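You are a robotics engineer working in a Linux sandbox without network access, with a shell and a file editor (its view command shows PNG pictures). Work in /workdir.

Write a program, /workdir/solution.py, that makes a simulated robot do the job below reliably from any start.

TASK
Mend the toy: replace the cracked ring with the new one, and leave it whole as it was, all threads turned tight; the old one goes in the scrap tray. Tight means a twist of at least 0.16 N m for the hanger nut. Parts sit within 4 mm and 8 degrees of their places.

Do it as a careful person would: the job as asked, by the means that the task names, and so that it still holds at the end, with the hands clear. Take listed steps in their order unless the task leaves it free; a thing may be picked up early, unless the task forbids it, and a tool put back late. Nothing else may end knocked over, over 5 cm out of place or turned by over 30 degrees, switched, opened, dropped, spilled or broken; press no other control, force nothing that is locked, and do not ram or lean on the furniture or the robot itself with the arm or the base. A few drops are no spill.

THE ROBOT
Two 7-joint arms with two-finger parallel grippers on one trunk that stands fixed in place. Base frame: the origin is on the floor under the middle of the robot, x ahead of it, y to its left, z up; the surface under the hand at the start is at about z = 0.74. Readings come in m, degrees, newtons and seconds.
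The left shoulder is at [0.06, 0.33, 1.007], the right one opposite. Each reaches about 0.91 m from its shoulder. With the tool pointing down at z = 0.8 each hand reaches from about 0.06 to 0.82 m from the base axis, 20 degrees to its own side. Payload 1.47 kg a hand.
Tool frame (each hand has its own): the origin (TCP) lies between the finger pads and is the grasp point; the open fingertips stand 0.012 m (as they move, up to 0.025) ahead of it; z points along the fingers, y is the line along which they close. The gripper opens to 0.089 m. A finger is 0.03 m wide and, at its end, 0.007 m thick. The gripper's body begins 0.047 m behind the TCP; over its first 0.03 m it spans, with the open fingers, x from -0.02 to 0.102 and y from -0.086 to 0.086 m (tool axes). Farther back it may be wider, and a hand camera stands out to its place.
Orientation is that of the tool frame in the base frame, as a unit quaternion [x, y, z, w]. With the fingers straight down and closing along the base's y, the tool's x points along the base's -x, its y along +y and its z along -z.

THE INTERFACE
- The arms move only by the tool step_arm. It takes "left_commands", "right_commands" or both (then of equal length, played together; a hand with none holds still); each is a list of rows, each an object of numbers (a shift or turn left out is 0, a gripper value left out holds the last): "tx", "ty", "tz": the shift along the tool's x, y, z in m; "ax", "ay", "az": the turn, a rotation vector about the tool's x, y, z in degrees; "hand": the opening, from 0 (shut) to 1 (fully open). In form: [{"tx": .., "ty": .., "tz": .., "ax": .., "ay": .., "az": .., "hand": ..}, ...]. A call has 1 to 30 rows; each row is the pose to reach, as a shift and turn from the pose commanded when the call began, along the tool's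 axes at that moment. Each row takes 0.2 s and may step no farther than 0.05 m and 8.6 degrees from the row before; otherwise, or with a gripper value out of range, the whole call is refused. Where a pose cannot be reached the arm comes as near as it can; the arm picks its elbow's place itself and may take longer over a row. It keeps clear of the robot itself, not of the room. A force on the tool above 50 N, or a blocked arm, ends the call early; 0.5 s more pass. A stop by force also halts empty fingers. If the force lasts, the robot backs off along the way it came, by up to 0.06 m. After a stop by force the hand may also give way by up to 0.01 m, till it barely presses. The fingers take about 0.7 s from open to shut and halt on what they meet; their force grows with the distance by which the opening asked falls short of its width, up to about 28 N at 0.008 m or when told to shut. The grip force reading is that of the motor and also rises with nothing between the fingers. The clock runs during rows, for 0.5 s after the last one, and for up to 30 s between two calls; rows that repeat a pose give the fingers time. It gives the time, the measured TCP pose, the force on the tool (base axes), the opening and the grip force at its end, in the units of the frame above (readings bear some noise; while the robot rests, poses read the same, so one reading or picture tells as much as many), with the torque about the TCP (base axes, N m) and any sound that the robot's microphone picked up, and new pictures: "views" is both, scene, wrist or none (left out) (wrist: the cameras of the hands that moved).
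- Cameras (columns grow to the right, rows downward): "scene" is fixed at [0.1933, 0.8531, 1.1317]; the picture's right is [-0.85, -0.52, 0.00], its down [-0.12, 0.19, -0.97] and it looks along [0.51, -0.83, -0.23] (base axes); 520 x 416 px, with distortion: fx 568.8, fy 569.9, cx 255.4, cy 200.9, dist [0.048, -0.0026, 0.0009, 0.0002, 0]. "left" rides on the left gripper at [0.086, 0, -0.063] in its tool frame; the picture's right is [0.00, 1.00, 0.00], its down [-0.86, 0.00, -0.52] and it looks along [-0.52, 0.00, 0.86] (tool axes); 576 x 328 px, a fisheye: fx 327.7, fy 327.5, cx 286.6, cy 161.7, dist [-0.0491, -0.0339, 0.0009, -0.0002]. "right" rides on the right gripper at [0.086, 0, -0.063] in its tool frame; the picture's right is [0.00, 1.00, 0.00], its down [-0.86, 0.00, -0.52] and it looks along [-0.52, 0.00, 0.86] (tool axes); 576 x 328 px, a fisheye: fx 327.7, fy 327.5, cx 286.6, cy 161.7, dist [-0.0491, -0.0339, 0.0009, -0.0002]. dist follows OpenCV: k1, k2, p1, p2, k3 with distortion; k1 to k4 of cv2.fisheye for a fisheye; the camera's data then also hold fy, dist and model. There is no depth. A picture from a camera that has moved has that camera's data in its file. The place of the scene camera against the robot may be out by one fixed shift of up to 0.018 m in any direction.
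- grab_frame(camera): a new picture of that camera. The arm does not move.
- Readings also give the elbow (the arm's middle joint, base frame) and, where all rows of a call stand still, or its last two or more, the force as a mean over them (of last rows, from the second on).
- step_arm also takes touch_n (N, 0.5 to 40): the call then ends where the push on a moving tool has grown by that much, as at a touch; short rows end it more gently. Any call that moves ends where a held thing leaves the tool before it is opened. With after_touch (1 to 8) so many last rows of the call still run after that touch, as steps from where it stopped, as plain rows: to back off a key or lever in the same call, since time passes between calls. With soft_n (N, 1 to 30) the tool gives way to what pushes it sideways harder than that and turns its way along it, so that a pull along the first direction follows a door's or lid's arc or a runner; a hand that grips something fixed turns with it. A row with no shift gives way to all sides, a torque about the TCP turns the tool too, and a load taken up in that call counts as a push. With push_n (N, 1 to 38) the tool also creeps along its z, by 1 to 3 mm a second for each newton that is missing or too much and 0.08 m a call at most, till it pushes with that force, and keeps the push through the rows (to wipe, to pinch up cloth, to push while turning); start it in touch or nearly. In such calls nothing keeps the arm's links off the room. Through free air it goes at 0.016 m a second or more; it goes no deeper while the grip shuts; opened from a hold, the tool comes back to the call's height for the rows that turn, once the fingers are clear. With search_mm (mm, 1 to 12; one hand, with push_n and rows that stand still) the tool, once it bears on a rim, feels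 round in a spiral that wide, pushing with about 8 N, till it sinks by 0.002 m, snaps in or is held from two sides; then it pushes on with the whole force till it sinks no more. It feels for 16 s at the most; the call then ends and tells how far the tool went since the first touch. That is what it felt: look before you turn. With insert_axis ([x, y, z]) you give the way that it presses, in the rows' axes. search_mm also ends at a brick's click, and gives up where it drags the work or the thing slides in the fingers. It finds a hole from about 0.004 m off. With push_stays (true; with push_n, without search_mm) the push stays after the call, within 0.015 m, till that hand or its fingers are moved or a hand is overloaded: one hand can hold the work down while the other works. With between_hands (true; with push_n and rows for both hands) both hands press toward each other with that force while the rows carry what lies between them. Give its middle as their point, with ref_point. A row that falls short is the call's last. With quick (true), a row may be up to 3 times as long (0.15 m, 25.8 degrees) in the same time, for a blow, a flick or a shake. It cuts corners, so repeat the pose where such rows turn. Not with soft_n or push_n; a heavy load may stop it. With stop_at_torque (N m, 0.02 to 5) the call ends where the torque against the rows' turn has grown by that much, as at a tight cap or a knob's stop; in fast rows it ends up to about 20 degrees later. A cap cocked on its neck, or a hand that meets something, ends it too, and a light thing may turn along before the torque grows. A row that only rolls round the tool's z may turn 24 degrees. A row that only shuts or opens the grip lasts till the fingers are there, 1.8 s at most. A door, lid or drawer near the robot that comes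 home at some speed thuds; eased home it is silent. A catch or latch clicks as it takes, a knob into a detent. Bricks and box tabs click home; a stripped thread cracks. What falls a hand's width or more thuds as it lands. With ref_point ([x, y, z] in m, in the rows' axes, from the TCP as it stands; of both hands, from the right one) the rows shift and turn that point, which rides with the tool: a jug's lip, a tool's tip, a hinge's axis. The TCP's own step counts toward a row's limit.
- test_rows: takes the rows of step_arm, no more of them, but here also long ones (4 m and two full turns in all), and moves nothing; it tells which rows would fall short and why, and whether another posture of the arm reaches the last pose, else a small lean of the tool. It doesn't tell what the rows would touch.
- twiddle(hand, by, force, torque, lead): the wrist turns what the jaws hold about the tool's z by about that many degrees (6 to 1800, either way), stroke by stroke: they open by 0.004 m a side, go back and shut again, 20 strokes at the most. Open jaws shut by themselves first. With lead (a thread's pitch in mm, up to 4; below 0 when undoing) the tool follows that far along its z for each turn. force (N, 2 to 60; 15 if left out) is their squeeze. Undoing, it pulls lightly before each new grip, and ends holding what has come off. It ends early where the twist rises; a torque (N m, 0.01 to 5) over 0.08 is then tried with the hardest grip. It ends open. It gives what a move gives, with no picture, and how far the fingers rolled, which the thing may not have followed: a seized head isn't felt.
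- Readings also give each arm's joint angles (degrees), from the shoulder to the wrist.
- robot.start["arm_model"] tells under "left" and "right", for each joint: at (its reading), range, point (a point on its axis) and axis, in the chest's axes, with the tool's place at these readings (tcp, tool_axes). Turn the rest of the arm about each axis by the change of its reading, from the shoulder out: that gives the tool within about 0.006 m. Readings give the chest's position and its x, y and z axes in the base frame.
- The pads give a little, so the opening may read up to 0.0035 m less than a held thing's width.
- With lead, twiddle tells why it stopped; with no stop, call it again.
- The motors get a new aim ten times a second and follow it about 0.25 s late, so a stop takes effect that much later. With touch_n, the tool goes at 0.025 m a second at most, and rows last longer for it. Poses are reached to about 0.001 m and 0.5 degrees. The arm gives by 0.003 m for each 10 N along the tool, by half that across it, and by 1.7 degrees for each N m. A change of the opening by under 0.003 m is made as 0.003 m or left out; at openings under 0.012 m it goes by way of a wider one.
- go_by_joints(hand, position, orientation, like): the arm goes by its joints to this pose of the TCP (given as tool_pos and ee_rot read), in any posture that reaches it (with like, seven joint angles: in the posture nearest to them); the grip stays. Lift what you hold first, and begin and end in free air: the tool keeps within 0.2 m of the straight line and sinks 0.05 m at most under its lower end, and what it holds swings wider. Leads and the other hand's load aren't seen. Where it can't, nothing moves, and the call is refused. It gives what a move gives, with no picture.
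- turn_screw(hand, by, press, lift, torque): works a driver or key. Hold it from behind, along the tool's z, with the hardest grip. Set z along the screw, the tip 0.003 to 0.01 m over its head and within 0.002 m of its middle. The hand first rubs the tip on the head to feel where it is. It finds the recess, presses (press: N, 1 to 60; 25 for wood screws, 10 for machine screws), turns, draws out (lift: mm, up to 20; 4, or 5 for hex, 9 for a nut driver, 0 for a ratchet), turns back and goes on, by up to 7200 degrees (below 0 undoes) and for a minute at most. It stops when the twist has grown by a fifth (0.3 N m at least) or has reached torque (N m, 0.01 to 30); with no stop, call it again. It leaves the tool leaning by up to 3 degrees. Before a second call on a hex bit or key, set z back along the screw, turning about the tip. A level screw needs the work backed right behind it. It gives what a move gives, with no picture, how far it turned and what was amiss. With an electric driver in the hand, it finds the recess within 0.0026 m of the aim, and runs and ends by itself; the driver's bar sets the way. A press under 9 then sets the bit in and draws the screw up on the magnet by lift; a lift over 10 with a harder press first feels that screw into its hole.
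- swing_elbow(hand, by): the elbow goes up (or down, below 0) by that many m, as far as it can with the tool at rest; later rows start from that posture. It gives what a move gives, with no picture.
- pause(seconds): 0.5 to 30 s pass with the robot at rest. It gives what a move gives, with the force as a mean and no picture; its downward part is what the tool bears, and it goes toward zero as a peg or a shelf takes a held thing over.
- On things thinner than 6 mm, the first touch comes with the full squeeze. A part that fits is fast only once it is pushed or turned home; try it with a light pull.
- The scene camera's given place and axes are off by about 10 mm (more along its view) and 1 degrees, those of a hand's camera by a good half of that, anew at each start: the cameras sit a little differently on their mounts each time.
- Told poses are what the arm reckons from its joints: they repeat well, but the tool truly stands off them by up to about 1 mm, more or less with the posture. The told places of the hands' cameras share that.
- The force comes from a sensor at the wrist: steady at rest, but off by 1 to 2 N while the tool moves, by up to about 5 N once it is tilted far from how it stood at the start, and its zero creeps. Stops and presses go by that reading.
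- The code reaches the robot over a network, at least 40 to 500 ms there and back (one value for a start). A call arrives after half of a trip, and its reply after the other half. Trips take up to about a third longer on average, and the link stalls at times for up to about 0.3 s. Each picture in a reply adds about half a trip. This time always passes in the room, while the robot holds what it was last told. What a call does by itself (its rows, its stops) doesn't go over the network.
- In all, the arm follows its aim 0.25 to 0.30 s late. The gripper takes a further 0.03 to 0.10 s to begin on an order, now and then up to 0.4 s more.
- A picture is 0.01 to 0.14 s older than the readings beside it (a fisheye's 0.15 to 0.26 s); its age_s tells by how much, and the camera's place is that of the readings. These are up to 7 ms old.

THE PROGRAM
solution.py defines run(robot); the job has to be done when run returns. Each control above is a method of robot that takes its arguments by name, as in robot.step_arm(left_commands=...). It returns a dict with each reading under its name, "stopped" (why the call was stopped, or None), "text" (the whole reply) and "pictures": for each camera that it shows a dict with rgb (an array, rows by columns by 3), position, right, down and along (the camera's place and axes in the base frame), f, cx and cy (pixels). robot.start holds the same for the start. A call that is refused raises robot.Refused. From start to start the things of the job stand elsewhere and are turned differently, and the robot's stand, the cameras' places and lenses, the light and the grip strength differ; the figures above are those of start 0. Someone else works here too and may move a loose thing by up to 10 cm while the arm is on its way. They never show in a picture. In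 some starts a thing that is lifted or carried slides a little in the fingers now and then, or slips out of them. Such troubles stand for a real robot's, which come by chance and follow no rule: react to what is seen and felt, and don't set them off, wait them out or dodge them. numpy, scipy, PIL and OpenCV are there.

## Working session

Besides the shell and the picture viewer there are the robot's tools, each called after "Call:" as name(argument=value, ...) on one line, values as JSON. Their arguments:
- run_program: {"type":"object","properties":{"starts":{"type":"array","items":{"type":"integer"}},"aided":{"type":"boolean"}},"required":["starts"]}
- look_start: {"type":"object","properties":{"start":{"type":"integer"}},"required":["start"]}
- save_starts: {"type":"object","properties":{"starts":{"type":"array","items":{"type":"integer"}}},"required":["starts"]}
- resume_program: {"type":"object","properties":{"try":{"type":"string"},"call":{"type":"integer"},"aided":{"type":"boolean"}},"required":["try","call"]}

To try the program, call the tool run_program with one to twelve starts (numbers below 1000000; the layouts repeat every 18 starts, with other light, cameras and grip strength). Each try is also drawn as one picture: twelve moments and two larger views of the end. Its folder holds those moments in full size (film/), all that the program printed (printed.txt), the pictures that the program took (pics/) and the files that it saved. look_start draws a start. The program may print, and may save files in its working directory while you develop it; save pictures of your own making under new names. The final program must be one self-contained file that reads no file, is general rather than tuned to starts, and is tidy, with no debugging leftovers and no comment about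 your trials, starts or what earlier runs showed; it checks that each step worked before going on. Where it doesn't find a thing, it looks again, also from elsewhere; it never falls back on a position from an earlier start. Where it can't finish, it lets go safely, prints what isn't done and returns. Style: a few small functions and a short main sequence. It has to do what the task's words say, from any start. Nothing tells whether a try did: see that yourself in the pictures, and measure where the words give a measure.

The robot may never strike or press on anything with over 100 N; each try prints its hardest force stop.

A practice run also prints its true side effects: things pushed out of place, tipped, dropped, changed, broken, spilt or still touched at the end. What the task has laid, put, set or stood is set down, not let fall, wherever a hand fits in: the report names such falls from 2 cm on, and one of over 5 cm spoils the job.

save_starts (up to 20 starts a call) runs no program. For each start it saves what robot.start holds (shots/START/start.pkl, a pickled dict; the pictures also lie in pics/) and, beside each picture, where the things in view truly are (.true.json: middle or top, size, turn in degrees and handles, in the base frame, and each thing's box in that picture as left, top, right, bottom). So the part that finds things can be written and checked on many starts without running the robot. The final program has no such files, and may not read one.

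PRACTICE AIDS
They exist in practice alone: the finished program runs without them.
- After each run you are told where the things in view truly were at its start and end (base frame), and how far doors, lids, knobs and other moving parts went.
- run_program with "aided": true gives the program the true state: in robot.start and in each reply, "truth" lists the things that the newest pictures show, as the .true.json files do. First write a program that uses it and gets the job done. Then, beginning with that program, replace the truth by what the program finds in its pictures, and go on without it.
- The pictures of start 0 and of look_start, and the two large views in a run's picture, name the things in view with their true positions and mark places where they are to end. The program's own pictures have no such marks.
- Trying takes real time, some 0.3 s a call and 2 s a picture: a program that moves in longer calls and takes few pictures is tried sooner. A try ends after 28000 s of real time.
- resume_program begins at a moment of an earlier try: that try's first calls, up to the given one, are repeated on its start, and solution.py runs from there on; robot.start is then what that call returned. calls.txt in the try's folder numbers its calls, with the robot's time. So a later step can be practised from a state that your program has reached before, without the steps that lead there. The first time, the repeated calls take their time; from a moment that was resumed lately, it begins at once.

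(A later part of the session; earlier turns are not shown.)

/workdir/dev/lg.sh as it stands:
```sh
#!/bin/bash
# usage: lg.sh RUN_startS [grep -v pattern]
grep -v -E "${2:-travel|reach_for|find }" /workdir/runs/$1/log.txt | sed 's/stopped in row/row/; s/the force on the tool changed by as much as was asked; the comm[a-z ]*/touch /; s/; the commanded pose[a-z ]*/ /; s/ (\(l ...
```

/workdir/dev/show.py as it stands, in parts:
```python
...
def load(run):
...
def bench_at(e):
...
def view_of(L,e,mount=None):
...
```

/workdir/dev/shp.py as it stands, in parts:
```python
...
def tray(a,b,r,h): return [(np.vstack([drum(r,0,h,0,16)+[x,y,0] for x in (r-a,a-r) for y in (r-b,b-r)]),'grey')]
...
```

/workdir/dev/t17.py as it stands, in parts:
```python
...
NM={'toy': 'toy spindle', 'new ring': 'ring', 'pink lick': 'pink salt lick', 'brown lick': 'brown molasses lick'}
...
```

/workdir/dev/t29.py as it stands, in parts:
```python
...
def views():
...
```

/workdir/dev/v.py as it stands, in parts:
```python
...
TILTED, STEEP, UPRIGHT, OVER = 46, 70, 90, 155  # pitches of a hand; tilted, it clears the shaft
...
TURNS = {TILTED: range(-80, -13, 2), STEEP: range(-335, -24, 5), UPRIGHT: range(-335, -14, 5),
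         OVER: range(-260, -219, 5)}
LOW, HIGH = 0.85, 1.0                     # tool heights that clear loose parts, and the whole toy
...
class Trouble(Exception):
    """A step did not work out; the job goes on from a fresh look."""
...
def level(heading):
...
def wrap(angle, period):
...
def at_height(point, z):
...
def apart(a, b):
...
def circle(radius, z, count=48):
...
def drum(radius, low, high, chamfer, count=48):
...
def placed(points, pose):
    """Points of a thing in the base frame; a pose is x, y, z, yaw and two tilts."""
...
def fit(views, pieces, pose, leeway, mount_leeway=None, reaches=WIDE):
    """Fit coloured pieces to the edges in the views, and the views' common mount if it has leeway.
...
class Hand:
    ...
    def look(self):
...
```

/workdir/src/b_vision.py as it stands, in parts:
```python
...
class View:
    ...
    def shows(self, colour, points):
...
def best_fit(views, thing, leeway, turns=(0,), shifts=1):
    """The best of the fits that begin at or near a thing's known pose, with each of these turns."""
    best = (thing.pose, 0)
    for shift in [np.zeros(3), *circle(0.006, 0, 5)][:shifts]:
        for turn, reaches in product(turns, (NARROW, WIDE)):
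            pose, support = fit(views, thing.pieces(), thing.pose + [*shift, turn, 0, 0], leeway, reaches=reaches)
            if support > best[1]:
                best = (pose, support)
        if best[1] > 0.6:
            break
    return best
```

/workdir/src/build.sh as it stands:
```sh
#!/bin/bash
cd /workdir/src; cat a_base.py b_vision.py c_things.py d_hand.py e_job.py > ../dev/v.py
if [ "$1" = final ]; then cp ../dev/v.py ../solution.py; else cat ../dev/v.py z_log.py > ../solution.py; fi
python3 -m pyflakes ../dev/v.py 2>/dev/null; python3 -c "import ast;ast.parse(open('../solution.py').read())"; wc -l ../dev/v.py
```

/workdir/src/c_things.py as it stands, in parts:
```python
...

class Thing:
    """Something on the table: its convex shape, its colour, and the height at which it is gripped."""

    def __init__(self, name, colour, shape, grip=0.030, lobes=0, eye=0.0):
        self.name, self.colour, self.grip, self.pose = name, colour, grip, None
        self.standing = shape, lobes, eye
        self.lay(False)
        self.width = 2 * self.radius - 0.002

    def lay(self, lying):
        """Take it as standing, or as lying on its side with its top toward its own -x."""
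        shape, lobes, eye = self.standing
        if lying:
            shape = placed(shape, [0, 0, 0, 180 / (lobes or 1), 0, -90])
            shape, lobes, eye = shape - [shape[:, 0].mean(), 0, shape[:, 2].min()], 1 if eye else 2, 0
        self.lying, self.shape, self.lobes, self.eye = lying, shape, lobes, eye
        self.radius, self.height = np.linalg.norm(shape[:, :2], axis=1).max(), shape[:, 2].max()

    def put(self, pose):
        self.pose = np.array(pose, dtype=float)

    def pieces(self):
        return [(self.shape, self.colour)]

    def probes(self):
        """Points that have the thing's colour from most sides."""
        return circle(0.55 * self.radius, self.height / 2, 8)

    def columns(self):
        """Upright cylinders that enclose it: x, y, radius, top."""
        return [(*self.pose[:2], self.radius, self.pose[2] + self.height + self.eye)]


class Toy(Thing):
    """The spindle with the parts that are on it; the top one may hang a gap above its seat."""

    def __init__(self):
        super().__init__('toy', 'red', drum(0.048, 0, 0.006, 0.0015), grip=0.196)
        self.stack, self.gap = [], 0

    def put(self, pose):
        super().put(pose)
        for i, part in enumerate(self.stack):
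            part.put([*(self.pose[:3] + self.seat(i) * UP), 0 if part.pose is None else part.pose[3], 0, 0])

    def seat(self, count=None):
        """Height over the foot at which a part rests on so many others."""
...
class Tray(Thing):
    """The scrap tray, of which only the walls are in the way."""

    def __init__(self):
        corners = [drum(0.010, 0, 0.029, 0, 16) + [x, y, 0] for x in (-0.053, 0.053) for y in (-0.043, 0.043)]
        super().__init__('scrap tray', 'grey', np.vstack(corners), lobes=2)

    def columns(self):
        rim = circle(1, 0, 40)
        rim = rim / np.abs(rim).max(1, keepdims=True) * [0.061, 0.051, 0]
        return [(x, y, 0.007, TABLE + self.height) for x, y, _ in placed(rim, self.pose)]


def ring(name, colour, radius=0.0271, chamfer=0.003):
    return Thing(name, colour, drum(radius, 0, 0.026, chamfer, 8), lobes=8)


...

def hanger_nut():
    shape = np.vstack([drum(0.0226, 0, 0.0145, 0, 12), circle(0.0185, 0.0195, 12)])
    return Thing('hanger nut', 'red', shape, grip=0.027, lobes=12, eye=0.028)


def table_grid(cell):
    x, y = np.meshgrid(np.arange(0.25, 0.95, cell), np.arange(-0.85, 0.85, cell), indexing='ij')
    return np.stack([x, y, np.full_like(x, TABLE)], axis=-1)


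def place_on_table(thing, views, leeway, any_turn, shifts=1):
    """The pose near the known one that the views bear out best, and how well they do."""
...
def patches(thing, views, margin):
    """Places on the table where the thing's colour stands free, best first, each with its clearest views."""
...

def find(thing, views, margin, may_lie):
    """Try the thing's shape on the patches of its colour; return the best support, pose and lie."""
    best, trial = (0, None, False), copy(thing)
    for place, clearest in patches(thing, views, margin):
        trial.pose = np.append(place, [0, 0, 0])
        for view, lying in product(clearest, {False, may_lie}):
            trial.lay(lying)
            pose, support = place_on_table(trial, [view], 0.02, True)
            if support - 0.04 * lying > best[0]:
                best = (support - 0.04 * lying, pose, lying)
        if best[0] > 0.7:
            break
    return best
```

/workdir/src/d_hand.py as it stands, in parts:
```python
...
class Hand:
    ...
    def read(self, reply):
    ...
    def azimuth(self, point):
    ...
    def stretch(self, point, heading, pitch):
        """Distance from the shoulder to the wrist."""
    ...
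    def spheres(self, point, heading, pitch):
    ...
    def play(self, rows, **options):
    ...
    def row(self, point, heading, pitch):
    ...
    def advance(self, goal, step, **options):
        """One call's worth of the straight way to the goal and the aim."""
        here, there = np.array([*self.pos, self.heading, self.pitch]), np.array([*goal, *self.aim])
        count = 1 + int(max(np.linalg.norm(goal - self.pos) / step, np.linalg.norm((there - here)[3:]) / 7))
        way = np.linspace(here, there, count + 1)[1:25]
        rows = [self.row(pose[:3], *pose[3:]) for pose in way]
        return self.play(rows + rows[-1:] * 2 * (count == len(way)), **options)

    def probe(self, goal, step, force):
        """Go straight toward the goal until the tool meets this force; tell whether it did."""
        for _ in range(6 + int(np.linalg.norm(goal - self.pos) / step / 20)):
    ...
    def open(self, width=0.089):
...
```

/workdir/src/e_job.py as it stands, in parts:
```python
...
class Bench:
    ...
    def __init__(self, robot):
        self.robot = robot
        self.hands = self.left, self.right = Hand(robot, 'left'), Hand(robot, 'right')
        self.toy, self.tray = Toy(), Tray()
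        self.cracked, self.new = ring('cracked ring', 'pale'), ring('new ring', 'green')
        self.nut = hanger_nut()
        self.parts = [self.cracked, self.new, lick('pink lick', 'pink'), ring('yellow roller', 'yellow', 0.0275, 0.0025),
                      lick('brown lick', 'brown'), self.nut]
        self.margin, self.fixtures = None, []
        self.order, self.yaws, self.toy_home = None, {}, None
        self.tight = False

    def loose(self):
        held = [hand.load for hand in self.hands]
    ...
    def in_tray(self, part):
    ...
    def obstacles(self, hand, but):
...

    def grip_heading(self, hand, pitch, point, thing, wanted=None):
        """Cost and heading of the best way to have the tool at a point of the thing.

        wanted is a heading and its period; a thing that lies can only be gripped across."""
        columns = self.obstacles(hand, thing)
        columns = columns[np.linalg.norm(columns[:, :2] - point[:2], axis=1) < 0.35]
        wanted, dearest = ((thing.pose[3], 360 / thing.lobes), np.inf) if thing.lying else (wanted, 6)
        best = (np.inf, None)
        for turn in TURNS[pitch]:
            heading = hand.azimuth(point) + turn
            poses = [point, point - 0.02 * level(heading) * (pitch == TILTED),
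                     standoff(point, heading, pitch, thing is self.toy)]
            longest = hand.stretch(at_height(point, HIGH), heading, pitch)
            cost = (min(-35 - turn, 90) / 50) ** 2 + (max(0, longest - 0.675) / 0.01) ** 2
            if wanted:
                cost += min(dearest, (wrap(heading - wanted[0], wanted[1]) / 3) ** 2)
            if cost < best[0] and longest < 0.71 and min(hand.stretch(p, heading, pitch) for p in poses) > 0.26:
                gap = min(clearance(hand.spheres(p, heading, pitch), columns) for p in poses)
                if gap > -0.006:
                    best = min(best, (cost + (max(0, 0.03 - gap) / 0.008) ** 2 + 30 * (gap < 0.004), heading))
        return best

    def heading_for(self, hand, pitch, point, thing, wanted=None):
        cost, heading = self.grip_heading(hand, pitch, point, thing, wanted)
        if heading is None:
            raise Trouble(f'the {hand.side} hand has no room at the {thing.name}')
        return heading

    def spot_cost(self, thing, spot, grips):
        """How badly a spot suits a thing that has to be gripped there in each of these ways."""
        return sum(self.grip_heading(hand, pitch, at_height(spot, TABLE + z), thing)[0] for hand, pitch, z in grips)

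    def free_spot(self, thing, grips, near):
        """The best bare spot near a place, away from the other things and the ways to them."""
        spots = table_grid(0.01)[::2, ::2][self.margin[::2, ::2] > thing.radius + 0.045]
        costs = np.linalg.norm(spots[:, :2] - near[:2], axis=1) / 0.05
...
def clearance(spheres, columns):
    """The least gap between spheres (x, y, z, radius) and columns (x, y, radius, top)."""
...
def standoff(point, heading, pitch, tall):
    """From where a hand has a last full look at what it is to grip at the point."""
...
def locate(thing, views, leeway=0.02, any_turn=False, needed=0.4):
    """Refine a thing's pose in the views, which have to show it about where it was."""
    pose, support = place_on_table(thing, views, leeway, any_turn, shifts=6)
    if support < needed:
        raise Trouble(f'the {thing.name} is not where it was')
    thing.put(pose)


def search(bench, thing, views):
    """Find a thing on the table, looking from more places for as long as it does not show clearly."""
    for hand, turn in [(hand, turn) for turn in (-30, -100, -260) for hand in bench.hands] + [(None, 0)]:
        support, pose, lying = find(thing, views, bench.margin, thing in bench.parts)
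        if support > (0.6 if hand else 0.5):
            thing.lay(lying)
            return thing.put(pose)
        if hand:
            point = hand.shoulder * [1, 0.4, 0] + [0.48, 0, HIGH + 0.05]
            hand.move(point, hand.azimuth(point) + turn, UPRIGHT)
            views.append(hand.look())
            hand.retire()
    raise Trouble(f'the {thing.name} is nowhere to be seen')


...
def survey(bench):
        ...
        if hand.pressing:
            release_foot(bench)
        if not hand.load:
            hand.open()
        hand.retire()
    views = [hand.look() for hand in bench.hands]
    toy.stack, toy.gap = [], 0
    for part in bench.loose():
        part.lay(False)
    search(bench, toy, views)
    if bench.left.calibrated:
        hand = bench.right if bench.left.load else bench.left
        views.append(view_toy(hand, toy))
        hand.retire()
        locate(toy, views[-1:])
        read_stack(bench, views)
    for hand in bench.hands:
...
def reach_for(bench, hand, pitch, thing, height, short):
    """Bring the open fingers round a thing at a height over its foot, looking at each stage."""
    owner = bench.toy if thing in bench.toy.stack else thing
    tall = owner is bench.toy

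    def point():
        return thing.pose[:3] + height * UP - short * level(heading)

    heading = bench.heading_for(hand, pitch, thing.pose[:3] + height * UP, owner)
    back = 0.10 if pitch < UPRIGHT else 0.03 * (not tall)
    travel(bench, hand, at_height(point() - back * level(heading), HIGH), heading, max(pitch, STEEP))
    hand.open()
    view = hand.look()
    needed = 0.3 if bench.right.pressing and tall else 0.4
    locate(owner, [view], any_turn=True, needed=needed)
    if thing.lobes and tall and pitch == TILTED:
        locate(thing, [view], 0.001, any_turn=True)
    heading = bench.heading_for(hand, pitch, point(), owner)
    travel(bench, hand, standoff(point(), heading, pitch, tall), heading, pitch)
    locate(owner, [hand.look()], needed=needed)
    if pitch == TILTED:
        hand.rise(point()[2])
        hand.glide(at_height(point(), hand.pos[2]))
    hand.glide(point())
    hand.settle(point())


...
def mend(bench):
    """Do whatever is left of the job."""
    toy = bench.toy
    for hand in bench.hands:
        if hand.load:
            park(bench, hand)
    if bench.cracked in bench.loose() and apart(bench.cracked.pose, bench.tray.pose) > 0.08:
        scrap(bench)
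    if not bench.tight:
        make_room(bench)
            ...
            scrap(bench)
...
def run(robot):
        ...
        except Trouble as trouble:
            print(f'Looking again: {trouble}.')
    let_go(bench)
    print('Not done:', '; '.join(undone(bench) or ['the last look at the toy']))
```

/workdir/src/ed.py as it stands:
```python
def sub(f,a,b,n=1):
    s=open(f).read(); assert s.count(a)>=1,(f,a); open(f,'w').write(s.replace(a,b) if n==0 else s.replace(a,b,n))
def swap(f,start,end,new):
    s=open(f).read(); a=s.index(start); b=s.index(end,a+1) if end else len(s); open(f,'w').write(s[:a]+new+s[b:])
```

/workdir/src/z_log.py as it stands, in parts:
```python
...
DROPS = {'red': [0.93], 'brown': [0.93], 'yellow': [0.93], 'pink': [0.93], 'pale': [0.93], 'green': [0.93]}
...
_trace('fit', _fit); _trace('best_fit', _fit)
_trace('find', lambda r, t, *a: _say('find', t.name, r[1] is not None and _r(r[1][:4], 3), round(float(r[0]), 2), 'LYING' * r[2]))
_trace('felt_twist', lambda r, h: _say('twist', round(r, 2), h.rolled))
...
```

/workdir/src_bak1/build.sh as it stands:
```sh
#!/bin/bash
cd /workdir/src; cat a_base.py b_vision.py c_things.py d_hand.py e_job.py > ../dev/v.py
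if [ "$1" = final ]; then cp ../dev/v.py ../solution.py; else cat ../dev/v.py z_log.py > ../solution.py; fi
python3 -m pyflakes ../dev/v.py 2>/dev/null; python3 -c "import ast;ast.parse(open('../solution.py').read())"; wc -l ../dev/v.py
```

```bash
cd /workdir; rm -rf src_bak2; cp -r src src_bak2; cd src; cat > p.py <<'EOF'
from ed import *
swap('c_things.py','class Thing:','    def put(self, pose):','''class Thing:
    """Something on the table: its convex shape, its colour, and the height at which it is gripped."""

    lies = (0, 90)  # the angles, from upright, at which it can come to rest

    def __init__(self, name, colour, shape, grip=0.030, lobes=0, eye=0.0):
        self.name, self.colour, self.grip, self.pose = name, colour, grip, None
        self.standing = shape, lobes, eye
        self.lay(0)
        self.width = 2 * self.radius - 0.002

    def lay(self, angle):
        """Take it as tipped over by this angle, with its top toward its own -x."""
        shape, lobes, eye = self.standing
        if angle:
            shape = placed(shape, [0, 0, 0, 180 / (lobes or 1), 0, -angle])
            shape, lobes, eye = shape - [shape[:, 0].mean(), 0, shape[:, 2].min()], 1 if eye else 2, 0
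        self.lying, self.shape, self.lobes, self.eye = angle, shape, lobes, eye
        self.radius, self.height = np.linalg.norm(shape[:, :2], axis=1).max(), shape[:, 2].max()

    def doubt(self, view, pose):
        """What speaks against a pose that suits the silhouette."""
        return 0

''')
sub('c_things.py','''the top one may hang a gap above its seat."""
''','''the top one may hang a gap above its seat."""

    lies = (0,)
''')
sub('c_things.py','''only the walls are in the way."""
''','''only the walls are in the way."""

    lies = (0,)
''')
swap('c_things.py','def hanger_nut():','def table_grid','')
sub('c_things.py','def ring(name','''class Nut(Thing):
    """The hanger nut; when it has fallen over, its steel eye tells which way round it lies."""

    lies = (0, 90, 115)

    def __init__(self):
        shape = np.vstack([drum(0.0226, 0, 0.0145, 0, 12), circle(0.0185, 0.0195, 12)])
        super().__init__('hanger nut', 'red', shape, grip=0.027, lobes=12, eye=0.028)

    def doubt(self, view, pose):
        eye = placed(drum(0.008, 0.015, 0.031, 0.004, 6), [*self.shape.mean(0), 0, 0, -self.lying])
        return 0.2 * bool(self.lying) * np.nan_to_num(view.shows('wood', placed(eye, pose)[None])).mean()


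def ring(name''')
swap('c_things.py','def find(',None,'''def find(thing, views, margin, toy):
    """Try the thing's shape on the patches of its colour; return the best support, pose and lie."""
    best, trial = (0, None, 0), copy(thing)
    for place, clearest in patches(thing, views, margin):
        trial.pose = np.append(place, [0, 0, 0])
        for view, lie in product(clearest, thing.lies):
            trial.lay(lie)
            pose, support = place_on_table(trial, [view], 0.02, True)
            if support - 0.04 * bool(lie) > best[0] and (thing is toy or apart(pose, toy.pose) > 0.05):
                best = (support - 0.04 * bool(lie), pose, lie)
        if best[0] > 0.7:
            break
    return best


''')
sub('b_vision.py','''            if support > best[1]:''','''            support -= thing.doubt(views[0], pose)
            if support > best[1]:''')
sub('e_job.py','self.nut = hanger_nut()','self.nut = Nut()')
sub('e_job.py','''        support, pose, lying = find(thing, views, bench.margin, thing in bench.parts)''','''        support, pose, lie = find(thing, views, bench.margin, bench.toy)''')
sub('e_job.py','thing.lay(lying)','thing.lay(lie)')
sub('e_job.py','part.lay(False)','part.lay(0)',0)
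sub('d_hand.py','''        way = np.linspace(here, there, count + 1)[1:25]
        rows = [self.row(pose[:3], *pose[3:]) for pose in way]
        return self.play(rows + rows[-1:] * 2 * (count == len(way)), **options)''','''        way = np.linspace(here, there, count + 1)
        stretches = np.array([self.stretch(pose[:3], *pose[3:]) for pose in way])
        excess = np.maximum(stretches - max(0.7, stretches[0], stretches[-1]), 0)
        way[:, :3] -= 1.1 * np.outer(excess, level(self.azimuth(goal)))
        rows = [self.row(pose[:3], *pose[3:]) for pose in way[1:25]]
        return self.play(rows + rows[-1:] * 2 * (count == len(rows)), **options)''')
sub('d_hand.py','''of the straight way to the goal and the aim."""''','''of the way to the goal and the aim: straight, unless a turn overstretches the arm."""''')
swap('e_job.py','    def grip_heading','    def spot_cost','''    def grip_heading(self, hand, pitch, point, thing, wanted=None):
        """Cost and heading of the best way to have the tool at a point of the thing.

        wanted is a heading and its period; a thing that lies can only be gripped across."""
        columns = self.obstacles(hand, thing)
        columns = columns[np.linalg.norm(columns[:, :2] - point[:2], axis=1) < 0.35]
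        wanted = (thing.pose[3], 360 / thing.lobes) if thing.lying else wanted
        failed = [heading for *grip, place, heading in self.failed if grip == [hand, pitch] and apart(place, point) < 0.02]
        best = (np.inf, None)
        for turn in TURNS[pitch]:
            heading = hand.azimuth(point) + turn
            poses = [point, point - 0.02 * level(heading) * (pitch == TILTED),
                     standoff(point, heading, pitch, thing is self.toy)]
            longest = hand.stretch(at_height(point, HIGH), heading, pitch)
            askew = abs(wrap(heading - wanted[0], wanted[1])) if wanted else 0
            cost = (min(-35 - turn, 90) / 50) ** 2 + (max(0, longest - 0.675) / 0.01) ** 2
            cost += np.inf if thing.lying and askew > 12 else min(6, (askew / 3) ** 2)
            cost += 5 * sum(abs(heading - other) < 15 for other in failed)
            if cost < best[0] and longest < 0.71 and min(hand.stretch(p, heading, pitch) for p in poses) > 0.26:
                gap = min(clearance(hand.spheres(p, heading, pitch), columns) for p in poses)
                if gap > -0.006:
                    best = min(best, (cost + (max(0, 0.03 - gap) / 0.008) ** 2 + 30 * (gap < 0.004), heading))
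        return best

    def heading_for(self, hand, pitch, point, thing, wanted=None):
        cost, heading = self.grip_heading(hand, pitch, point, thing, wanted)
        if heading is None:
            raise Trouble(f'the {hand.side} hand has no room at the {thing.name}')
        self.latest = [(hand, pitch, point, heading)]
        return heading

    def shun_latest_way(self):
        self.failed, self.latest = self.failed + self.latest, []

''')
sub('e_job.py','''        self.tight = False

''','''        self.latest, self.failed, self.tight = [], [], False

''')
sub('e_job.py','''            print(f'Looking again: {trouble}.')
''','''            print(f'Looking again: {trouble}.')
            bench.shun_latest_way()
''')
sub('e_job.py','apart(bench.cracked.pose, bench.tray.pose) > 0.08:','apart(bench.cracked.pose, toy.pose) < 0.17 and not bench.in_tray(bench.cracked):')
sub('z_log.py',"'LYING' * r[2]","f'LYING {r[2]}' * bool(r[2])")
import re
s=open('z_log.py').read(); s=re.sub(r'^DROPS = .*$','DROPS = {}',s,flags=re.M); open('z_log.py','w').write(s)
EOF
python3 p.py && ./build.sh && cd ../dev && cat > t31.py <<'EOF'
from t17 import *
import time
for run,ns,name in (('020_start1',(87,88,90),'hanger nut'),('020_start7',(86,87,89),'hanger nut'),('020_start13',(86,87,89),'hanger nut'),('020_start13',(150,151,153),'hanger nut'),('020_start13',(357,358,360),'hanger nut'),('019_start8',(289,290,291,292,293),'hanger nut')):
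    L=load(run); es=[e for e in L['pics'] if e['n'] in ns]; b,T=bench_at(es[-1]); t0=time.time()
    tr=[e['truth'].get(NM.get(name,name)) for e in es]; tr=[t for t in tr if t]
    s,p,l=find(T[name],[view_of(L,e) for e in es],L['margin'] if run>'020' else None,b.toy)
    print(name,round(s,2),np.round(p,3),l,tr and (tr[0]['centre'],tr[0]['yaw'],tr[0]['tilt']),round(time.time()-t0,1))
EOF
python3 t31.py
```

```text
1179 ../dev/v.py
hanger nut 0.79 [ 0.492  0.562  0.74  48.74   0.     0.   ] 115 ([0.482, 0.552, 0.757], 85.0, 111) 4.2
hanger nut 0.75 [  0.709   0.315   0.74  296.818   0.      0.   ] 90 ([0.71, 0.326, 0.754], -7.0, 120) 7.3
hanger nut 0.64 [  0.755   0.524   0.74  125.646   0.      0.   ] 90 ([0.765, 0.513, 0.761], 39.0, 90) 8.5
hanger nut 0.64 [ 0.616  0.476  0.74  55.241  0.     0.   ] 90 ([0.609, 0.464, 0.761], 141.0, 90) 8.0
hanger nut 0.77 [ 0.607  0.46   0.74  23.03   0.     0.   ] 0 [] 10.4
hanger nut 0.85 [  0.451   0.401   0.74  -12.863   0.      0.   ] 0 ([0.452, 0.402, 0.763], 114.0, 0) 1.7
```

```bash
cd /workdir/src; cat > p.py <<'EOF'
from ed import *
swap('c_things.py','def find(',None,'''def best_lie(thing, place, views, lies):
    """Support, pose and lie of the thing's best fit at a place, in any one of the views."""
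    trial, fits = copy(thing), []
    trial.pose = np.append(place[:3], [0, 0, 0])
    for view, lie in product(views, lies):
        trial.lay(lie)
        pose, support = place_on_table(trial, [view], 0.02, True)
        fits.append((support - 0.04 * bool(lie), pose, lie))
    return max(fits, key=lambda fit: fit[0])


def find(thing, views, margin, toy):
    """Try the thing's shape on the patches of its colour, and return the best fit that is not on the toy."""
    best = (0, None, 0)
    for place, clearest in patches(thing, views, margin):
        support, pose, lie = best_lie(thing, place, clearest, thing.lies)
        if support > best[0] and (thing is toy or apart(pose, toy.pose) > 0.05):
            best = (support, pose, lie)
        if best[0] > 0.7:
            break
    return best


''')
sub('e_job.py','    if support < needed:','    if support < needed * (0.7 if thing.lying else 1):')
sub('e_job.py','''    view = hand.look()
    needed =''','''    view = hand.look()
    if thing.lying:
        thing.lay(best_lie(thing, thing.pose, [view], thing.lies[1:])[2])
    needed =''')
EOF
python3 p.py && ./build.sh && cd ../dev && python3 t31.py
```

```text
1189 ../dev/v.py
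hanger nut 0.79 [ 0.492  0.562  0.74  48.74   0.     0.   ] 115 ([0.482, 0.552, 0.757], 85.0, 111) 3.6
hanger nut 0.75 [  0.709   0.315   0.74  296.818   0.      0.   ] 90 ([0.71, 0.326, 0.754], -7.0, 120) 6.5
hanger nut 0.64 [  0.755   0.524   0.74  125.646   0.      0.   ] 90 ([0.765, 0.513, 0.761], 39.0, 90) 8.0
hanger nut 0.64 [ 0.616  0.476  0.74  55.241  0.     0.   ] 90 ([0.609, 0.464, 0.761], 141.0, 90) 7.8
hanger nut 0.77 [ 0.607  0.46   0.74  23.03   0.     0.   ] 0 [] 10.5
hanger nut 0.85 [  0.451   0.401   0.74  -12.863   0.      0.   ] 0 ([0.452, 0.402, 0.763], 114.0, 0) 1.8
```

```bash
grep -n "^DROPS" /workdir/solution.py
```

```text
1204:DROPS = {}
```

Call:
run_program(starts=[6,8,10,12,16,4,2,5], aided=true)

```text
start 6: the program ran to its end; ended at 1349 s after 524 calls; force stops 0; side effects: none; picture: runs/021_start6/film.png
truly, at the start (base frame, m): toy spindle middle [0.616, 0.139, 0.829], turned -125.0 degrees; ring middle [0.679, 0.288, 0.753], turned -112.0 degrees; pink salt lick middle [0.616, 0.139, 0.817], turned -125.0 degrees; yellow roller middle [0.616, 0.139, 0.851], turned -125.0 degrees; brown molasses lick middle [0.616, 0.139, 0.885], turned -125.0 degrees; hanger nut middle [0.616, 0.139, 0.93], turned -125.0 degrees; cracked ring middle [0.616, 0.139, 0.783], turned -125.0 degrees; toy scrap top [0.675, -0.05, 0.744], turned -90.0 degrees
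truly, at the end (base frame, m): toy spindle middle [0.622, 0.148, 0.829], turned -124.0 degrees; ring middle [0.621, 0.149, 0.783], turned 139.0 degrees; pink salt lick middle [0.622, 0.148, 0.817], turned -131.0 degrees; yellow roller middle [0.622, 0.149, 0.851], turned -169.0 degrees; brown molasses lick middle [0.621, 0.148, 0.885], turned -110.0 degrees; hanger nut middle [0.622, 0.148, 0.93], turned 97.0 degrees; cracked ring middle [0.676, -0.049, 0.757], turned -129.0 degrees; toy scrap top [0.675, -0.05, 0.744], turned -90.0 degrees
Looking again: the new ring slipped from the fingers.
Looking again: the left hand met something.
Looking again: the left hand met something.
Looking again: the left hand met something.
Looking again: the left hand met something.
The toy is mended.

start 8: the program ran to its end; ended at 837 s after 380 calls; force stops 0; side effects: toy green is still touched; picture: runs/021_start8/film.png
truly, at the start (base frame, m): toy spindle middle [0.543, 0.232, 0.829], turned -59.0 degrees; ring middle [0.594, 0.117, 0.753], turned -3.0 degrees; pink salt lick middle [0.543, 0.232, 0.817], turned -59.0 degrees; yellow roller middle [0.543, 0.232, 0.851], turned -59.0 degrees; brown molasses lick middle [0.543, 0.232, 0.885], turned -59.0 degrees; hanger nut middle [0.543, 0.232, 0.93], turned -59.0 degrees; cracked ring middle [0.543, 0.232, 0.783], turned -59.0 degrees; toy scrap top [0.625, -0.1, 0.744], turned -90.0 degrees
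truly, at the end (base frame, m): toy spindle middle [0.543, 0.232, 0.829], turned -59.0 degrees; ring middle [0.37, 0.508, 0.994], turned -171.0 degrees; pink salt lick middle [0.631, 0.573, 0.761], turned -37.0 degrees; yellow roller middle [0.49, 0.53, 0.753], turned -30.0 degrees; brown molasses lick middle [0.61, 0.45, 0.761], turned -60.0 degrees; hanger nut middle [0.471, 0.41, 0.763], turned 118.0 degrees; cracked ring middle [0.628, -0.101, 0.757], turned -73.0 degrees; toy scrap top [0.625, -0.1, 0.744], turned -90.0 degrees; scrap tray middle [0.625, -0.1, 0.755], turned -90.0 degrees
Looking again: the new ring slipped from the fingers.
Looking again: the left hand met something.
Looking again: the left hand was stopped.
Looking again: the left arm refused: it found no way there; nothing moved.
Looking again: the left arm refused: it found no way there; nothing moved.
Looking again: the left arm refused: it found no way there; nothing moved.
Looking again: the left arm refused: it found no way there; nothing moved.
Looking again: the left arm refused: it found no way there; nothing moved.
Looking again: the left arm refused: it found no way there; nothing moved.
Looking again: the left arm refused: it found no way there; nothing moved.
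Looking again: the left arm refused: it found no way there; nothing moved.
Looking again: the left arm refused: it found no way there; nothing moved.
Looking again: the left arm refused: it found no way there; nothing moved.
Looking again: the left arm refused: it found no way there; nothing moved.
Looking again: the left arm refused: it found no way there; nothing moved.
Looking again: the left arm refused: it found no way there; nothing moved.
Not done: the toy is not whole; the nut is not tight

start 10: the program ran to its end; ended at 1120 s after 465 calls; force stops 0; side effects: none; picture: runs/021_start10/film.png
truly, at the start (base frame, m): toy spindle middle [0.558, 0.191, 0.829], turned -115.0 degrees; ring middle [0.56, 0.403, 0.753], turned 97.0 degrees; pink salt lick middle [0.558, 0.191, 0.817], turned -115.0 degrees; yellow roller middle [0.558, 0.191, 0.851], turned -115.0 degrees; brown molasses lick middle [0.558, 0.191, 0.885], turned -115.0 degrees; hanger nut middle [0.558, 0.191, 0.93], turned -115.0 degrees; cracked ring middle [0.558, 0.191, 0.783], turned -115.0 degrees; toy scrap top [0.625, -0.05, 0.744], turned -90.0 degrees; scrap tray middle [0.625, -0.05, 0.755], turned -90.0 degrees
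truly, at the end (base frame, m): toy spindle middle [0.565, 0.197, 0.829], turned -113.0 degrees; ring middle [0.565, 0.197, 0.783], turned 65.0 degrees; pink salt lick middle [0.565, 0.197, 0.817], turned -134.0 degrees; yellow roller middle [0.565, 0.196, 0.851], turned -116.0 degrees; brown molasses lick middle [0.564, 0.196, 0.885], turned -115.0 degrees; hanger nut middle [0.565, 0.197, 0.93], turned 62.0 degrees; cracked ring middle [0.627, -0.051, 0.757], turned -124.0 degrees; toy scrap top [0.625, -0.05, 0.744], turned -90.0 degrees; scrap tray middle [0.625, -0.05, 0.755], turned -90.0 degrees
Looking again: the pink lick slipped from the fingers.
Looking again: the pink lick slipped from the fingers.
The toy is mended.

start 12: the program ran to its end; ended at 1245 s after 464 calls; force stops 0; side effects: none; picture: runs/021_start12/film.png
truly, at the start (base frame, m): toy spindle middle [0.672, 0.322, 0.829], turned -129.0 degrees; ring middle [0.635, 0.09, 0.753], turned -114.0 degrees; pink salt lick middle [0.672, 0.322, 0.817], turned -129.0 degrees; yellow roller middle [0.672, 0.322, 0.851], turned -129.0 degrees; brown molasses lick middle [0.672, 0.322, 0.885], turned -129.0 degrees; hanger nut middle [0.672, 0.322, 0.93], turned -129.0 degrees; cracked ring middle [0.672, 0.322, 0.783], turned -129.0 degrees; toy scrap top [0.725, -0.05, 0.744], turned -90.0 degrees; scrap tray middle [0.725, -0.05, 0.755], turned -90.0 degrees
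truly, at the end (base frame, m): toy spindle middle [0.673, 0.322, 0.829], turned -134.0 degrees; ring middle [0.673, 0.321, 0.783], turned -93.0 degrees; pink salt lick middle [0.673, 0.323, 0.817], turned -134.0 degrees; yellow roller middle [0.673, 0.322, 0.851], turned -177.0 degrees; brown molasses lick middle [0.673, 0.322, 0.885], turned -135.0 degrees; hanger nut middle [0.673, 0.322, 0.93], turned -139.0 degrees; cracked ring middle [0.727, -0.051, 0.757], turned -164.0 degrees; toy scrap top [0.725, -0.05, 0.744], turned -90.0 degrees
Looking again: the yellow roller is not where it was.
The toy is mended.

start 16: the program ran to its end; ended at 1227 s after 468 calls; force stops 0; side effects: none; picture: runs/021_start16/film.png
truly, at the start (base frame, m): toy spindle middle [0.628, 0.337, 0.829], turned -43.0 degrees; ring middle [0.608, 0.179, 0.753], turned -15.0 degrees; pink salt lick middle [0.628, 0.337, 0.817], turned -43.0 degrees; yellow roller middle [0.628, 0.337, 0.851], turned -43.0 degrees; brown molasses lick middle [0.628, 0.337, 0.885], turned -43.0 degrees; hanger nut middle [0.628, 0.337, 0.93], turned -43.0 degrees; cracked ring middle [0.628, 0.337, 0.783], turned -43.0 degrees; toy scrap top [0.725, -0.05, 0.744], turned -90.0 degrees; scrap tray middle [0.725, -0.05, 0.755], turned -90.0 degrees
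truly, at the end (base frame, m): toy spindle middle [0.629, 0.338, 0.829], turned -42.0 degrees; ring middle [0.629, 0.337, 0.783], turned -1.0 degrees; pink salt lick middle [0.629, 0.337, 0.817], turned -42.0 degrees; yellow roller middle [0.629, 0.337, 0.851], turned -41.0 degrees; brown molasses lick middle [0.628, 0.337, 0.885], turned -42.0 degrees; hanger nut middle [0.629, 0.338, 0.93], turned -53.0 degrees; cracked ring middle [0.727, -0.049, 0.757], turned -81.0 degrees; toy scrap top [0.725, -0.05, 0.744], turned -90.0 degrees
The toy is mended.

start 4: the program ran to its end; ended at 911 s after 317 calls; force stops 0; side effects: none; picture: runs/021_start4/film.png
truly, at the start (base frame, m): toy spindle middle [0.663, 0.081, 0.829], turned -151.0 degrees; ring middle [0.663, 0.202, 0.753], turned -164.0 degrees; pink salt lick middle [0.663, 0.081, 0.817], turned -151.0 degrees; yellow roller middle [0.663, 0.081, 0.851], turned -151.0 degrees; brown molasses lick middle [0.663, 0.081, 0.885], turned -151.0 degrees; hanger nut middle [0.663, 0.081, 0.93], turned -151.0 degrees; cracked ring middle [0.663, 0.081, 0.783], turned -151.0 degrees; toy scrap top [0.725, -0.2, 0.744], turned -90.0 degrees
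truly, at the end (base frame, m): toy spindle middle [0.664, 0.082, 0.829], turned -151.0 degrees; ring middle [0.663, 0.202, 0.753], turned -164.0 degrees; pink salt lick middle [0.664, 0.082, 0.817], turned -151.0 degrees; yellow roller middle [0.664, 0.082, 0.851], turned -151.0 degrees; brown molasses lick middle [0.712, 0.429, 0.761], turned -136.0 degrees; hanger nut middle [0.589, 0.352, 0.763], turned -139.0 degrees; cracked ring middle [0.664, 0.082, 0.783], turned -151.0 degrees; toy scrap top [0.725, -0.2, 0.744], turned -90.0 degrees; scrap tray middle [0.725, -0.2, 0.755], turned -90.0 degrees
Looking again: the left hand met something.
Looking again: the left hand met something.
Looking again: the left hand met something.
Looking again: the left hand met something.
Looking again: the left hand met something.
Looking again: the left hand met something.
Looking again: the left hand met something.
Looking again: the left hand met something.
Looking again: the left hand met something.
Looking again: the left hand met something.
Looking again: the left hand met something.
Looking again: the left hand met something.
Looking again: the left hand met something.
Looking again: the left hand met something.
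Looking again: the left hand met something.
Looking again: the left hand met something.
Not done: the cracked ring is not in the tray; the toy is not whole; the nut is not tight

start 2: the program ran to its end; ended at 1115 s after 462 calls; force stops 0; side effects: none; picture: runs/021_start2/film.png
truly, at the start (base frame, m): toy spindle middle [0.679, 0.232, 0.829], turned -37.0 degrees; ring middle [0.685, 0.115, 0.753], turned 99.0 degrees; pink salt lick middle [0.679, 0.232, 0.817], turned -37.0 degrees; yellow roller middle [0.679, 0.232, 0.851], turned -37.0 degrees; brown molasses lick middle [0.679, 0.232, 0.885], turned -37.0 degrees; hanger nut middle [0.679, 0.232, 0.93], turned -37.0 degrees; cracked ring middle [0.679, 0.232, 0.783], turned -37.0 degrees; toy scrap top [0.534, -0.096, 0.744], turned 173.0 degrees; scrap tray middle [0.534, -0.096, 0.755], turned 173.0 degrees
truly, at the end (base frame, m): toy spindle middle [0.683, 0.241, 0.829], turned -35.0 degrees; ring middle [0.683, 0.242, 0.783], turned 97.0 degrees; pink salt lick middle [0.683, 0.242, 0.817], turned -13.0 degrees; yellow roller middle [0.683, 0.242, 0.851], turned -28.0 degrees; brown molasses lick middle [0.684, 0.241, 0.885], turned -23.0 degrees; hanger nut middle [0.683, 0.241, 0.93], turned 138.0 degrees; cracked ring middle [0.532, -0.094, 0.757], turned -71.0 degrees; toy scrap top [0.534, -0.096, 0.744], turned 173.0 degrees; scrap tray middle [0.534, -0.096, 0.755], turned 173.0 degrees
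Looking again: the new ring has moved.
The toy is mended.

start 5: the program ran to its end; ended at 1194 s after 434 calls; force stops 0; side effects: none; picture: runs/021_start5/film.png
truly, at the start (base frame, m): toy spindle middle [0.657, 0.129, 0.829], turned -100.0 degrees; ring middle [0.513, 0.063, 0.753], turned -66.0 degrees; pink salt lick middle [0.657, 0.129, 0.817], turned -100.0 degrees; yellow roller middle [0.657, 0.129, 0.851], turned -100.0 degrees; brown molasses lick middle [0.657, 0.129, 0.885], turned -100.0 degrees; hanger nut middle [0.657, 0.129, 0.93], turned -100.0 degrees; cracked ring middle [0.657, 0.129, 0.783], turned -100.0 degrees; toy scrap top [0.625, -0.15, 0.744], turned -90.0 degrees
truly, at the end (base frame, m): toy spindle middle [0.661, 0.132, 0.829], turned -100.0 degrees; ring middle [0.661, 0.132, 0.783], turned -95.0 degrees; pink salt lick middle [0.66, 0.132, 0.817], turned -99.0 degrees; yellow roller middle [0.568, 0.317, 0.768], turned -128.0 degrees; brown molasses lick middle [0.531, 0.271, 0.761], turned -88.0 degrees; hanger nut middle [0.629, 0.33, 0.763], turned -96.0 degrees; cracked ring middle [0.627, -0.15, 0.757], turned -98.0 degrees; toy scrap top [0.625, -0.15, 0.744], turned -90.0 degrees; scrap tray middle [0.625, -0.15, 0.755], turned -90.0 degrees
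Looking again: the yellow roller slipped from the fingers.
Looking again: the left hand has no room at the yellow roller.
Looking again: the left hand has no room at the yellow roller.
Looking again: the left hand has no room at the yellow roller.
Looking again: the left hand has no room at the yellow roller.
Looking again: the left hand has no room at the yellow roller.
Looking again: the left hand has no room at the yellow roller.
Looking again: the left hand has no room at the yellow roller.
Looking again: the left hand has no room at the yellow roller.
Looking again: the left hand has no room at the yellow roller.
Looking again: the left hand has no room at the yellow roller.
Looking again: the left hand has no room at the yellow roller.
Looking again: the left hand has no room at the yellow roller.
Looking again: the left hand has no room at the yellow roller.
Looking again: the left hand has no room at the yellow roller.
Looking again: the left hand has no room at the yellow roller.
Not done: the toy is not whole; the nut is not tight
```

```bash
cd /workdir; dev/lg.sh 021_start4 "find " 230 | sed -n '/park left/,$p' | head -75 | tail -52
```

```text
 117 352.4 park left
 117 352.4 set_down left [0.73, 0.37, 0.74] -56.58
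 120 372.0 * step_arm left row 15: touch [0.7289, 0.3728, 0.7893] [0.1, -0.1, -0.1] 0.0548 
 120 372.0 TROUBLE travel the left hand met something support [0.0, 0.0, 0.0, 0.0] [[-22.0, 46.0, 12.0, 90.0, 53.0, 43.0, 69.0], [9.0, -18.0, 0.0, 117.0, 0.0, 81.0, -150.0]]
 120 372.0 survey
 129 388.3 locate toy [0.6641, 0.0814] 0.75 err [0.1, -0.6, -0.0] yaw 151 ty -151.0 tilt 0
 129 388.3 stack ['pale', 'pink', 'yellow']
 129 388.3 mend
 129 388.3 park left
 129 388.3 set_down left [0.73, 0.39, 0.74] -46.88
 133 408.9 * step_arm left row 3: touch [0.7285, 0.3918, 0.7891] [0.0, 0.0, 0.1] 0.0548 
 133 408.9 TROUBLE travel the left hand met something support [0.0, 0.0, 0.0, 0.0] [[-32.0, 46.0, 24.0, 95.0, 49.0, 30.0, 74.0], [9.0, -18.0, 0.0, 117.0, 0.0, 81.0, -150.0]]
 133 408.9 survey
 136 416.4 * go_by_joints left [0.4401, 0.3904, 1.08] [0.0, -0.1, -1.8] 0.0548 
 143 426.2 locate toy [0.6637, 0.0807] 0.74 err [-0.3, -1.3, -0.0] yaw 151 ty -151.0 tilt 0
 143 426.2 stack ['pale', 'pink', 'yellow']
 143 426.2 mend
 143 426.2 park left
 143 426.2 set_down left [0.75, 0.39, 0.74] -31.03
 146 446.0 * step_arm left row 15: touch [0.748, 0.3922, 0.7889] [-0.1, -0.4, -0.5] 0.0548 
 146 446.0 TROUBLE travel the left hand met something support [0.0, 0.0, 0.0, 0.0] [[-26.0, 45.0, 22.0, 97.0, 63.0, 16.0, 77.0], [8.0, -18.0, 1.0, 117.0, 0.0, 82.0, -150.0]]
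 146 446.0 survey
 156 463.5 locate toy [0.6637, 0.081] 0.71 err [-0.3, -1.0, -0.0] yaw 151 ty -151.0 tilt 0
 156 463.5 stack ['pale', 'pink', 'yellow']
 156 463.5 mend
 156 463.5 park left
 156 463.5 set_down left [0.75, 0.39, 0.74] -47.03
 159 483.5 * step_arm left row 15: touch [0.7489, 0.3928, 0.7888] [0.4, 0.6, -0.2] 0.0548 
 159 483.5 TROUBLE travel the left hand met something support [0.0, 0.0, 0.0, 0.0] [[-31.0, 49.0, 24.0, 90.0, 45.0, 31.0, 78.0], [8.0, -19.0, 1.0, 118.0, 0.0, 81.0, -150.0]]
 159 483.5 survey
 162 491.2 * go_by_joints left [0.4404, 0.3907, 1.0797] [0.3, -0.1, -1.4] 0.0539 
 169 501.0 locate toy [0.663, 0.081] 0.66 err [-1.0, -1.0, -0.0] yaw 151 ty -151.0 tilt 0
 169 501.0 stack ['pale', 'pink', 'yellow']
 169 501.0 mend
 169 501.0 park left
 169 501.0 set_down left [0.73, 0.37, 0.74] -72.58
 172 520.8 * step_arm left row 15: touch [0.7304, 0.3728, 0.789] [0.3, 0.2, 0.2] 0.0539 
 172 520.8 TROUBLE travel the left hand met something support [0.0, 0.0, 0.0, 0.0] [[-22.0, 54.0, 10.0, 75.0, 43.0, 59.0, 66.0], [8.0, -18.0, 1.0, 117.0, 0.0, 82.0, -150.0]]
 172 520.8 survey
 181 537.0 locate toy [0.6639, 0.0805] 0.73 err [-0.1, -1.5, 0.0] yaw 151 ty -151.0 tilt 0
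 181 537.0 stack ['pale', 'pink', 'yellow']
 181 537.0 mend
 181 537.0 park left
 181 537.0 set_down left [0.71, 0.41, 0.74] -44.98
 184 556.2 * step_arm left row 14: touch [0.7072, 0.4121, 0.789] [0.8, 0.4, -0.8] 0.0539 
 184 556.2 TROUBLE travel the left hand met something support [0.0, 0.0, 0.0, 0.0] [[-34.0, 43.0, 24.0, 100.0, 54.0, 30.0, 70.0], [8.0, -18.0, 1.0, 117.0, 0.0, 82.0, -150.0]]
 184 556.2 survey
 187 563.8 * go_by_joints left [0.4398, 0.39, 1.08] [0.2, 0.3, -1.2] 0.0539 
 194 573.6 locate toy [0.6629, 0.08] 0.65 err [-1.1, -2.0, 0.0] yaw 151 ty -151.0 tilt 0
 194 573.6 stack ['pale', 'pink', 'yellow']
 194 573.6 mend
 194 573.6 park left
```

```bash
cd /workdir; dev/lg.sh 021_start8 "find (toy|scrap|pink|brown|yellow|hanger)" 230 | sed -n '/put_on/,$p' | head -52
```

```text
 195 557.0 put_on new ring
 195 557.0 shift new ring
 196 558.4 pick right 46 new ring
 196 558.4 reach_for right 46 new ring 0.03 0.003
 198 563.4 travel r [0.498, 0.079, 1.0] 22 70 [29, 11, 17, 104, -15, 47, -148]
 200 564.9 locate new ring [0.5925, 0.1161] 0.79 err [-1.5, -0.9, 0.0] yaw -0 ty -3.0 tilt 0
 203 575.3 travel r [0.555, 0.097, 0.849] 26 46 [51, 31, -16, 107, -92, 1, -75]
 204 575.3 locate new ring [0.5927, 0.1167] 0.59 err [-1.3, -0.3, 0.0] yaw 2 ty -3.0 tilt 0
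 210 586.9 locate new ring [0.5959, 0.1176] 0.41 err [1.9, 0.6, 0.0] yaw 5 ty -3.0 tilt 0
 212 591.0 park right
 212 591.0 set_down right [0.41, 0.09, 0.74] 14.21
 214 594.2 * step_arm right row 6: the held thing left the tool [0.436, 0.0925, 0.7827] [-0.3, 0.3, 0.1] 0.0365 
 214 594.2 TROUBLE travel the new ring slipped from the fingers support [0.36, 0.41, 0.36, 0.41] [[-5.0, -18.0, -3.0, 117.0, -1.0, 81.0, 151.0], [66.0, 27.0, -15.0, 121.0, -104.0, 18.0, -44.0]]
 214 594.2 survey
 220 607.1 * go_by_joints right [0.4409, -0.2697, 1.08] [-0.4, 0.1, 0.0] 0.089 
 225 612.8 locate toy [0.5435, 0.23] 0.8 err [0.5, -2.0, -0.0] yaw 59 ty -59.0 tilt 0
 225 612.8 stack []
 225 612.8 find cracked ring [0.631, -0.113, 0.74, 8.701] 0.78 
 225 612.8 find new ring [0.516, 0.099, 0.74, 66.85] 0.89 LYING 90
 225 612.8 mend
 225 612.8 make_room
 225 612.8 shift new ring
 226 631.6 pick left 70 new ring
 226 631.6 reach_for left 70 new ring 0.03 0
 228 641.2 travel l [0.479, 0.006, 0.999] -292 70 [34, 17, 14, 91, -22, 83, -59]
 230 642.3 locate new ring [0.5179, 0.0981] 0.68 err [-5.1, -10.9, 0.0] yaw 68 ty 3.0 tilt 0
 234 654.3 travel l [0.518, 0.098, 0.85] -287 70 [26, 21, 9, 110, -27, 58, -56]
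 235 654.3 locate new ring [0.5183, 0.0925] 0.33 err [-4.7, -16.5, 0.0] yaw 44 ty 3.0 tilt 0
 239 661.9 locate new ring [0.5167, 0.0958] 0.32 err [-6.3, -13.2, 0.0] yaw 62 ty 3.0 tilt 0
 241 666.0 park left
 241 666.0 set_down left [0.51, 0.65, 0.74] -224.6
 245 684.8 * step_arm left row 16: touch [0.5091, 0.6503, 0.7866] [0.8, -1.1, -0.9] 0.0518 
 245 684.8 TROUBLE travel the left hand met something support [0.31, 0.18, 0.19, 0.32] [[-38.0, 48.0, -24.0, 98.0, 79.0, 89.0, -146.0], [8.0, -18.0, 1.0, 117.0, 0.0, 81.0, -150.0]]
 245 684.8 survey
 249 698.7 * go_by_joints left [0.4407, 0.3903, 1.0799] [-1.1, -0.2, -0.9] 0.0515 
 256 710.9 locate toy [0.5438, 0.2316] 0.8 err [0.8, -0.4, -0.0] yaw 59 ty -59.0 tilt 0
 256 710.9 stack []
 256 710.9 find cracked ring [0.616, -0.094, 0.74, -26.721] 0.72 LYING 90
 256 710.9 mend
 256 710.9 park left
 256 710.9 set_down left [0.51, 0.65, 0.74] -209.6
 259 730.9 * step_arm left row 6: the arm was blocked (forearm on something outside); the commanded [0.5069, 0.6298, 0.8538] [1.0, -1.0, -1.0] 0.0515 
 259 730.9 TROUBLE travel the left hand was stopped support [0.4, 0.28, 0.32, 0.58] [[-30.0, 60.0, -41.0, 97.0, -78.0, -92.0, 37.0], [8.0, -18.0, 1.0, 116.0, 0.0, 81.0, -150.0]]
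 259 730.9 survey
 267 744.0 TROUBLE survey the left arm refused: it found no way there; nothing moved support [0.4, 0.28, 0.32, 0.58] [[-145.0, -82.0, 52.0, 105.0, -108.0, -95.0, 175.0], [8.0, -18.0, 1.0, 116.0, 0.0, 81.0, -150.0]]
 267 744.0 survey
 274 750.5 TROUBLE survey the left arm refused: it found no way there; nothing moved support [0.4, 0.28, 0.32, 0.58] [[-145.0, -82.0, 51.0, 106.0, -108.0, -95.0, 175.0], [8.0, -18.0, 1.0, 116.0, 0.0, 81.0, -150.0]]
 274 750.5 survey
 281 756.9 TROUBLE survey the left arm refused: it found no way there; nothing moved support [0.4, 0.28, 0.32, 0.58] [[-144.0, -82.0, 51.0, 108.0, -109.0, -95.0, 175.0], [8.0, -18.0, 1.0, 116.0, 0.0, 81.0, -150.0]]
 281 756.9 survey
 288 763.4 TROUBLE survey the left arm refused: it found no way there; nothing moved support [0.4, 0.28, 0.32, 0.58] [[-144.0, -82.0, 51.0, 108.0, -110.0, -95.0, 175.0], [8.0, -18.0, 1.0, 116.0, 0.0, 81.0, -150.0]]
 288 763.4 survey
```

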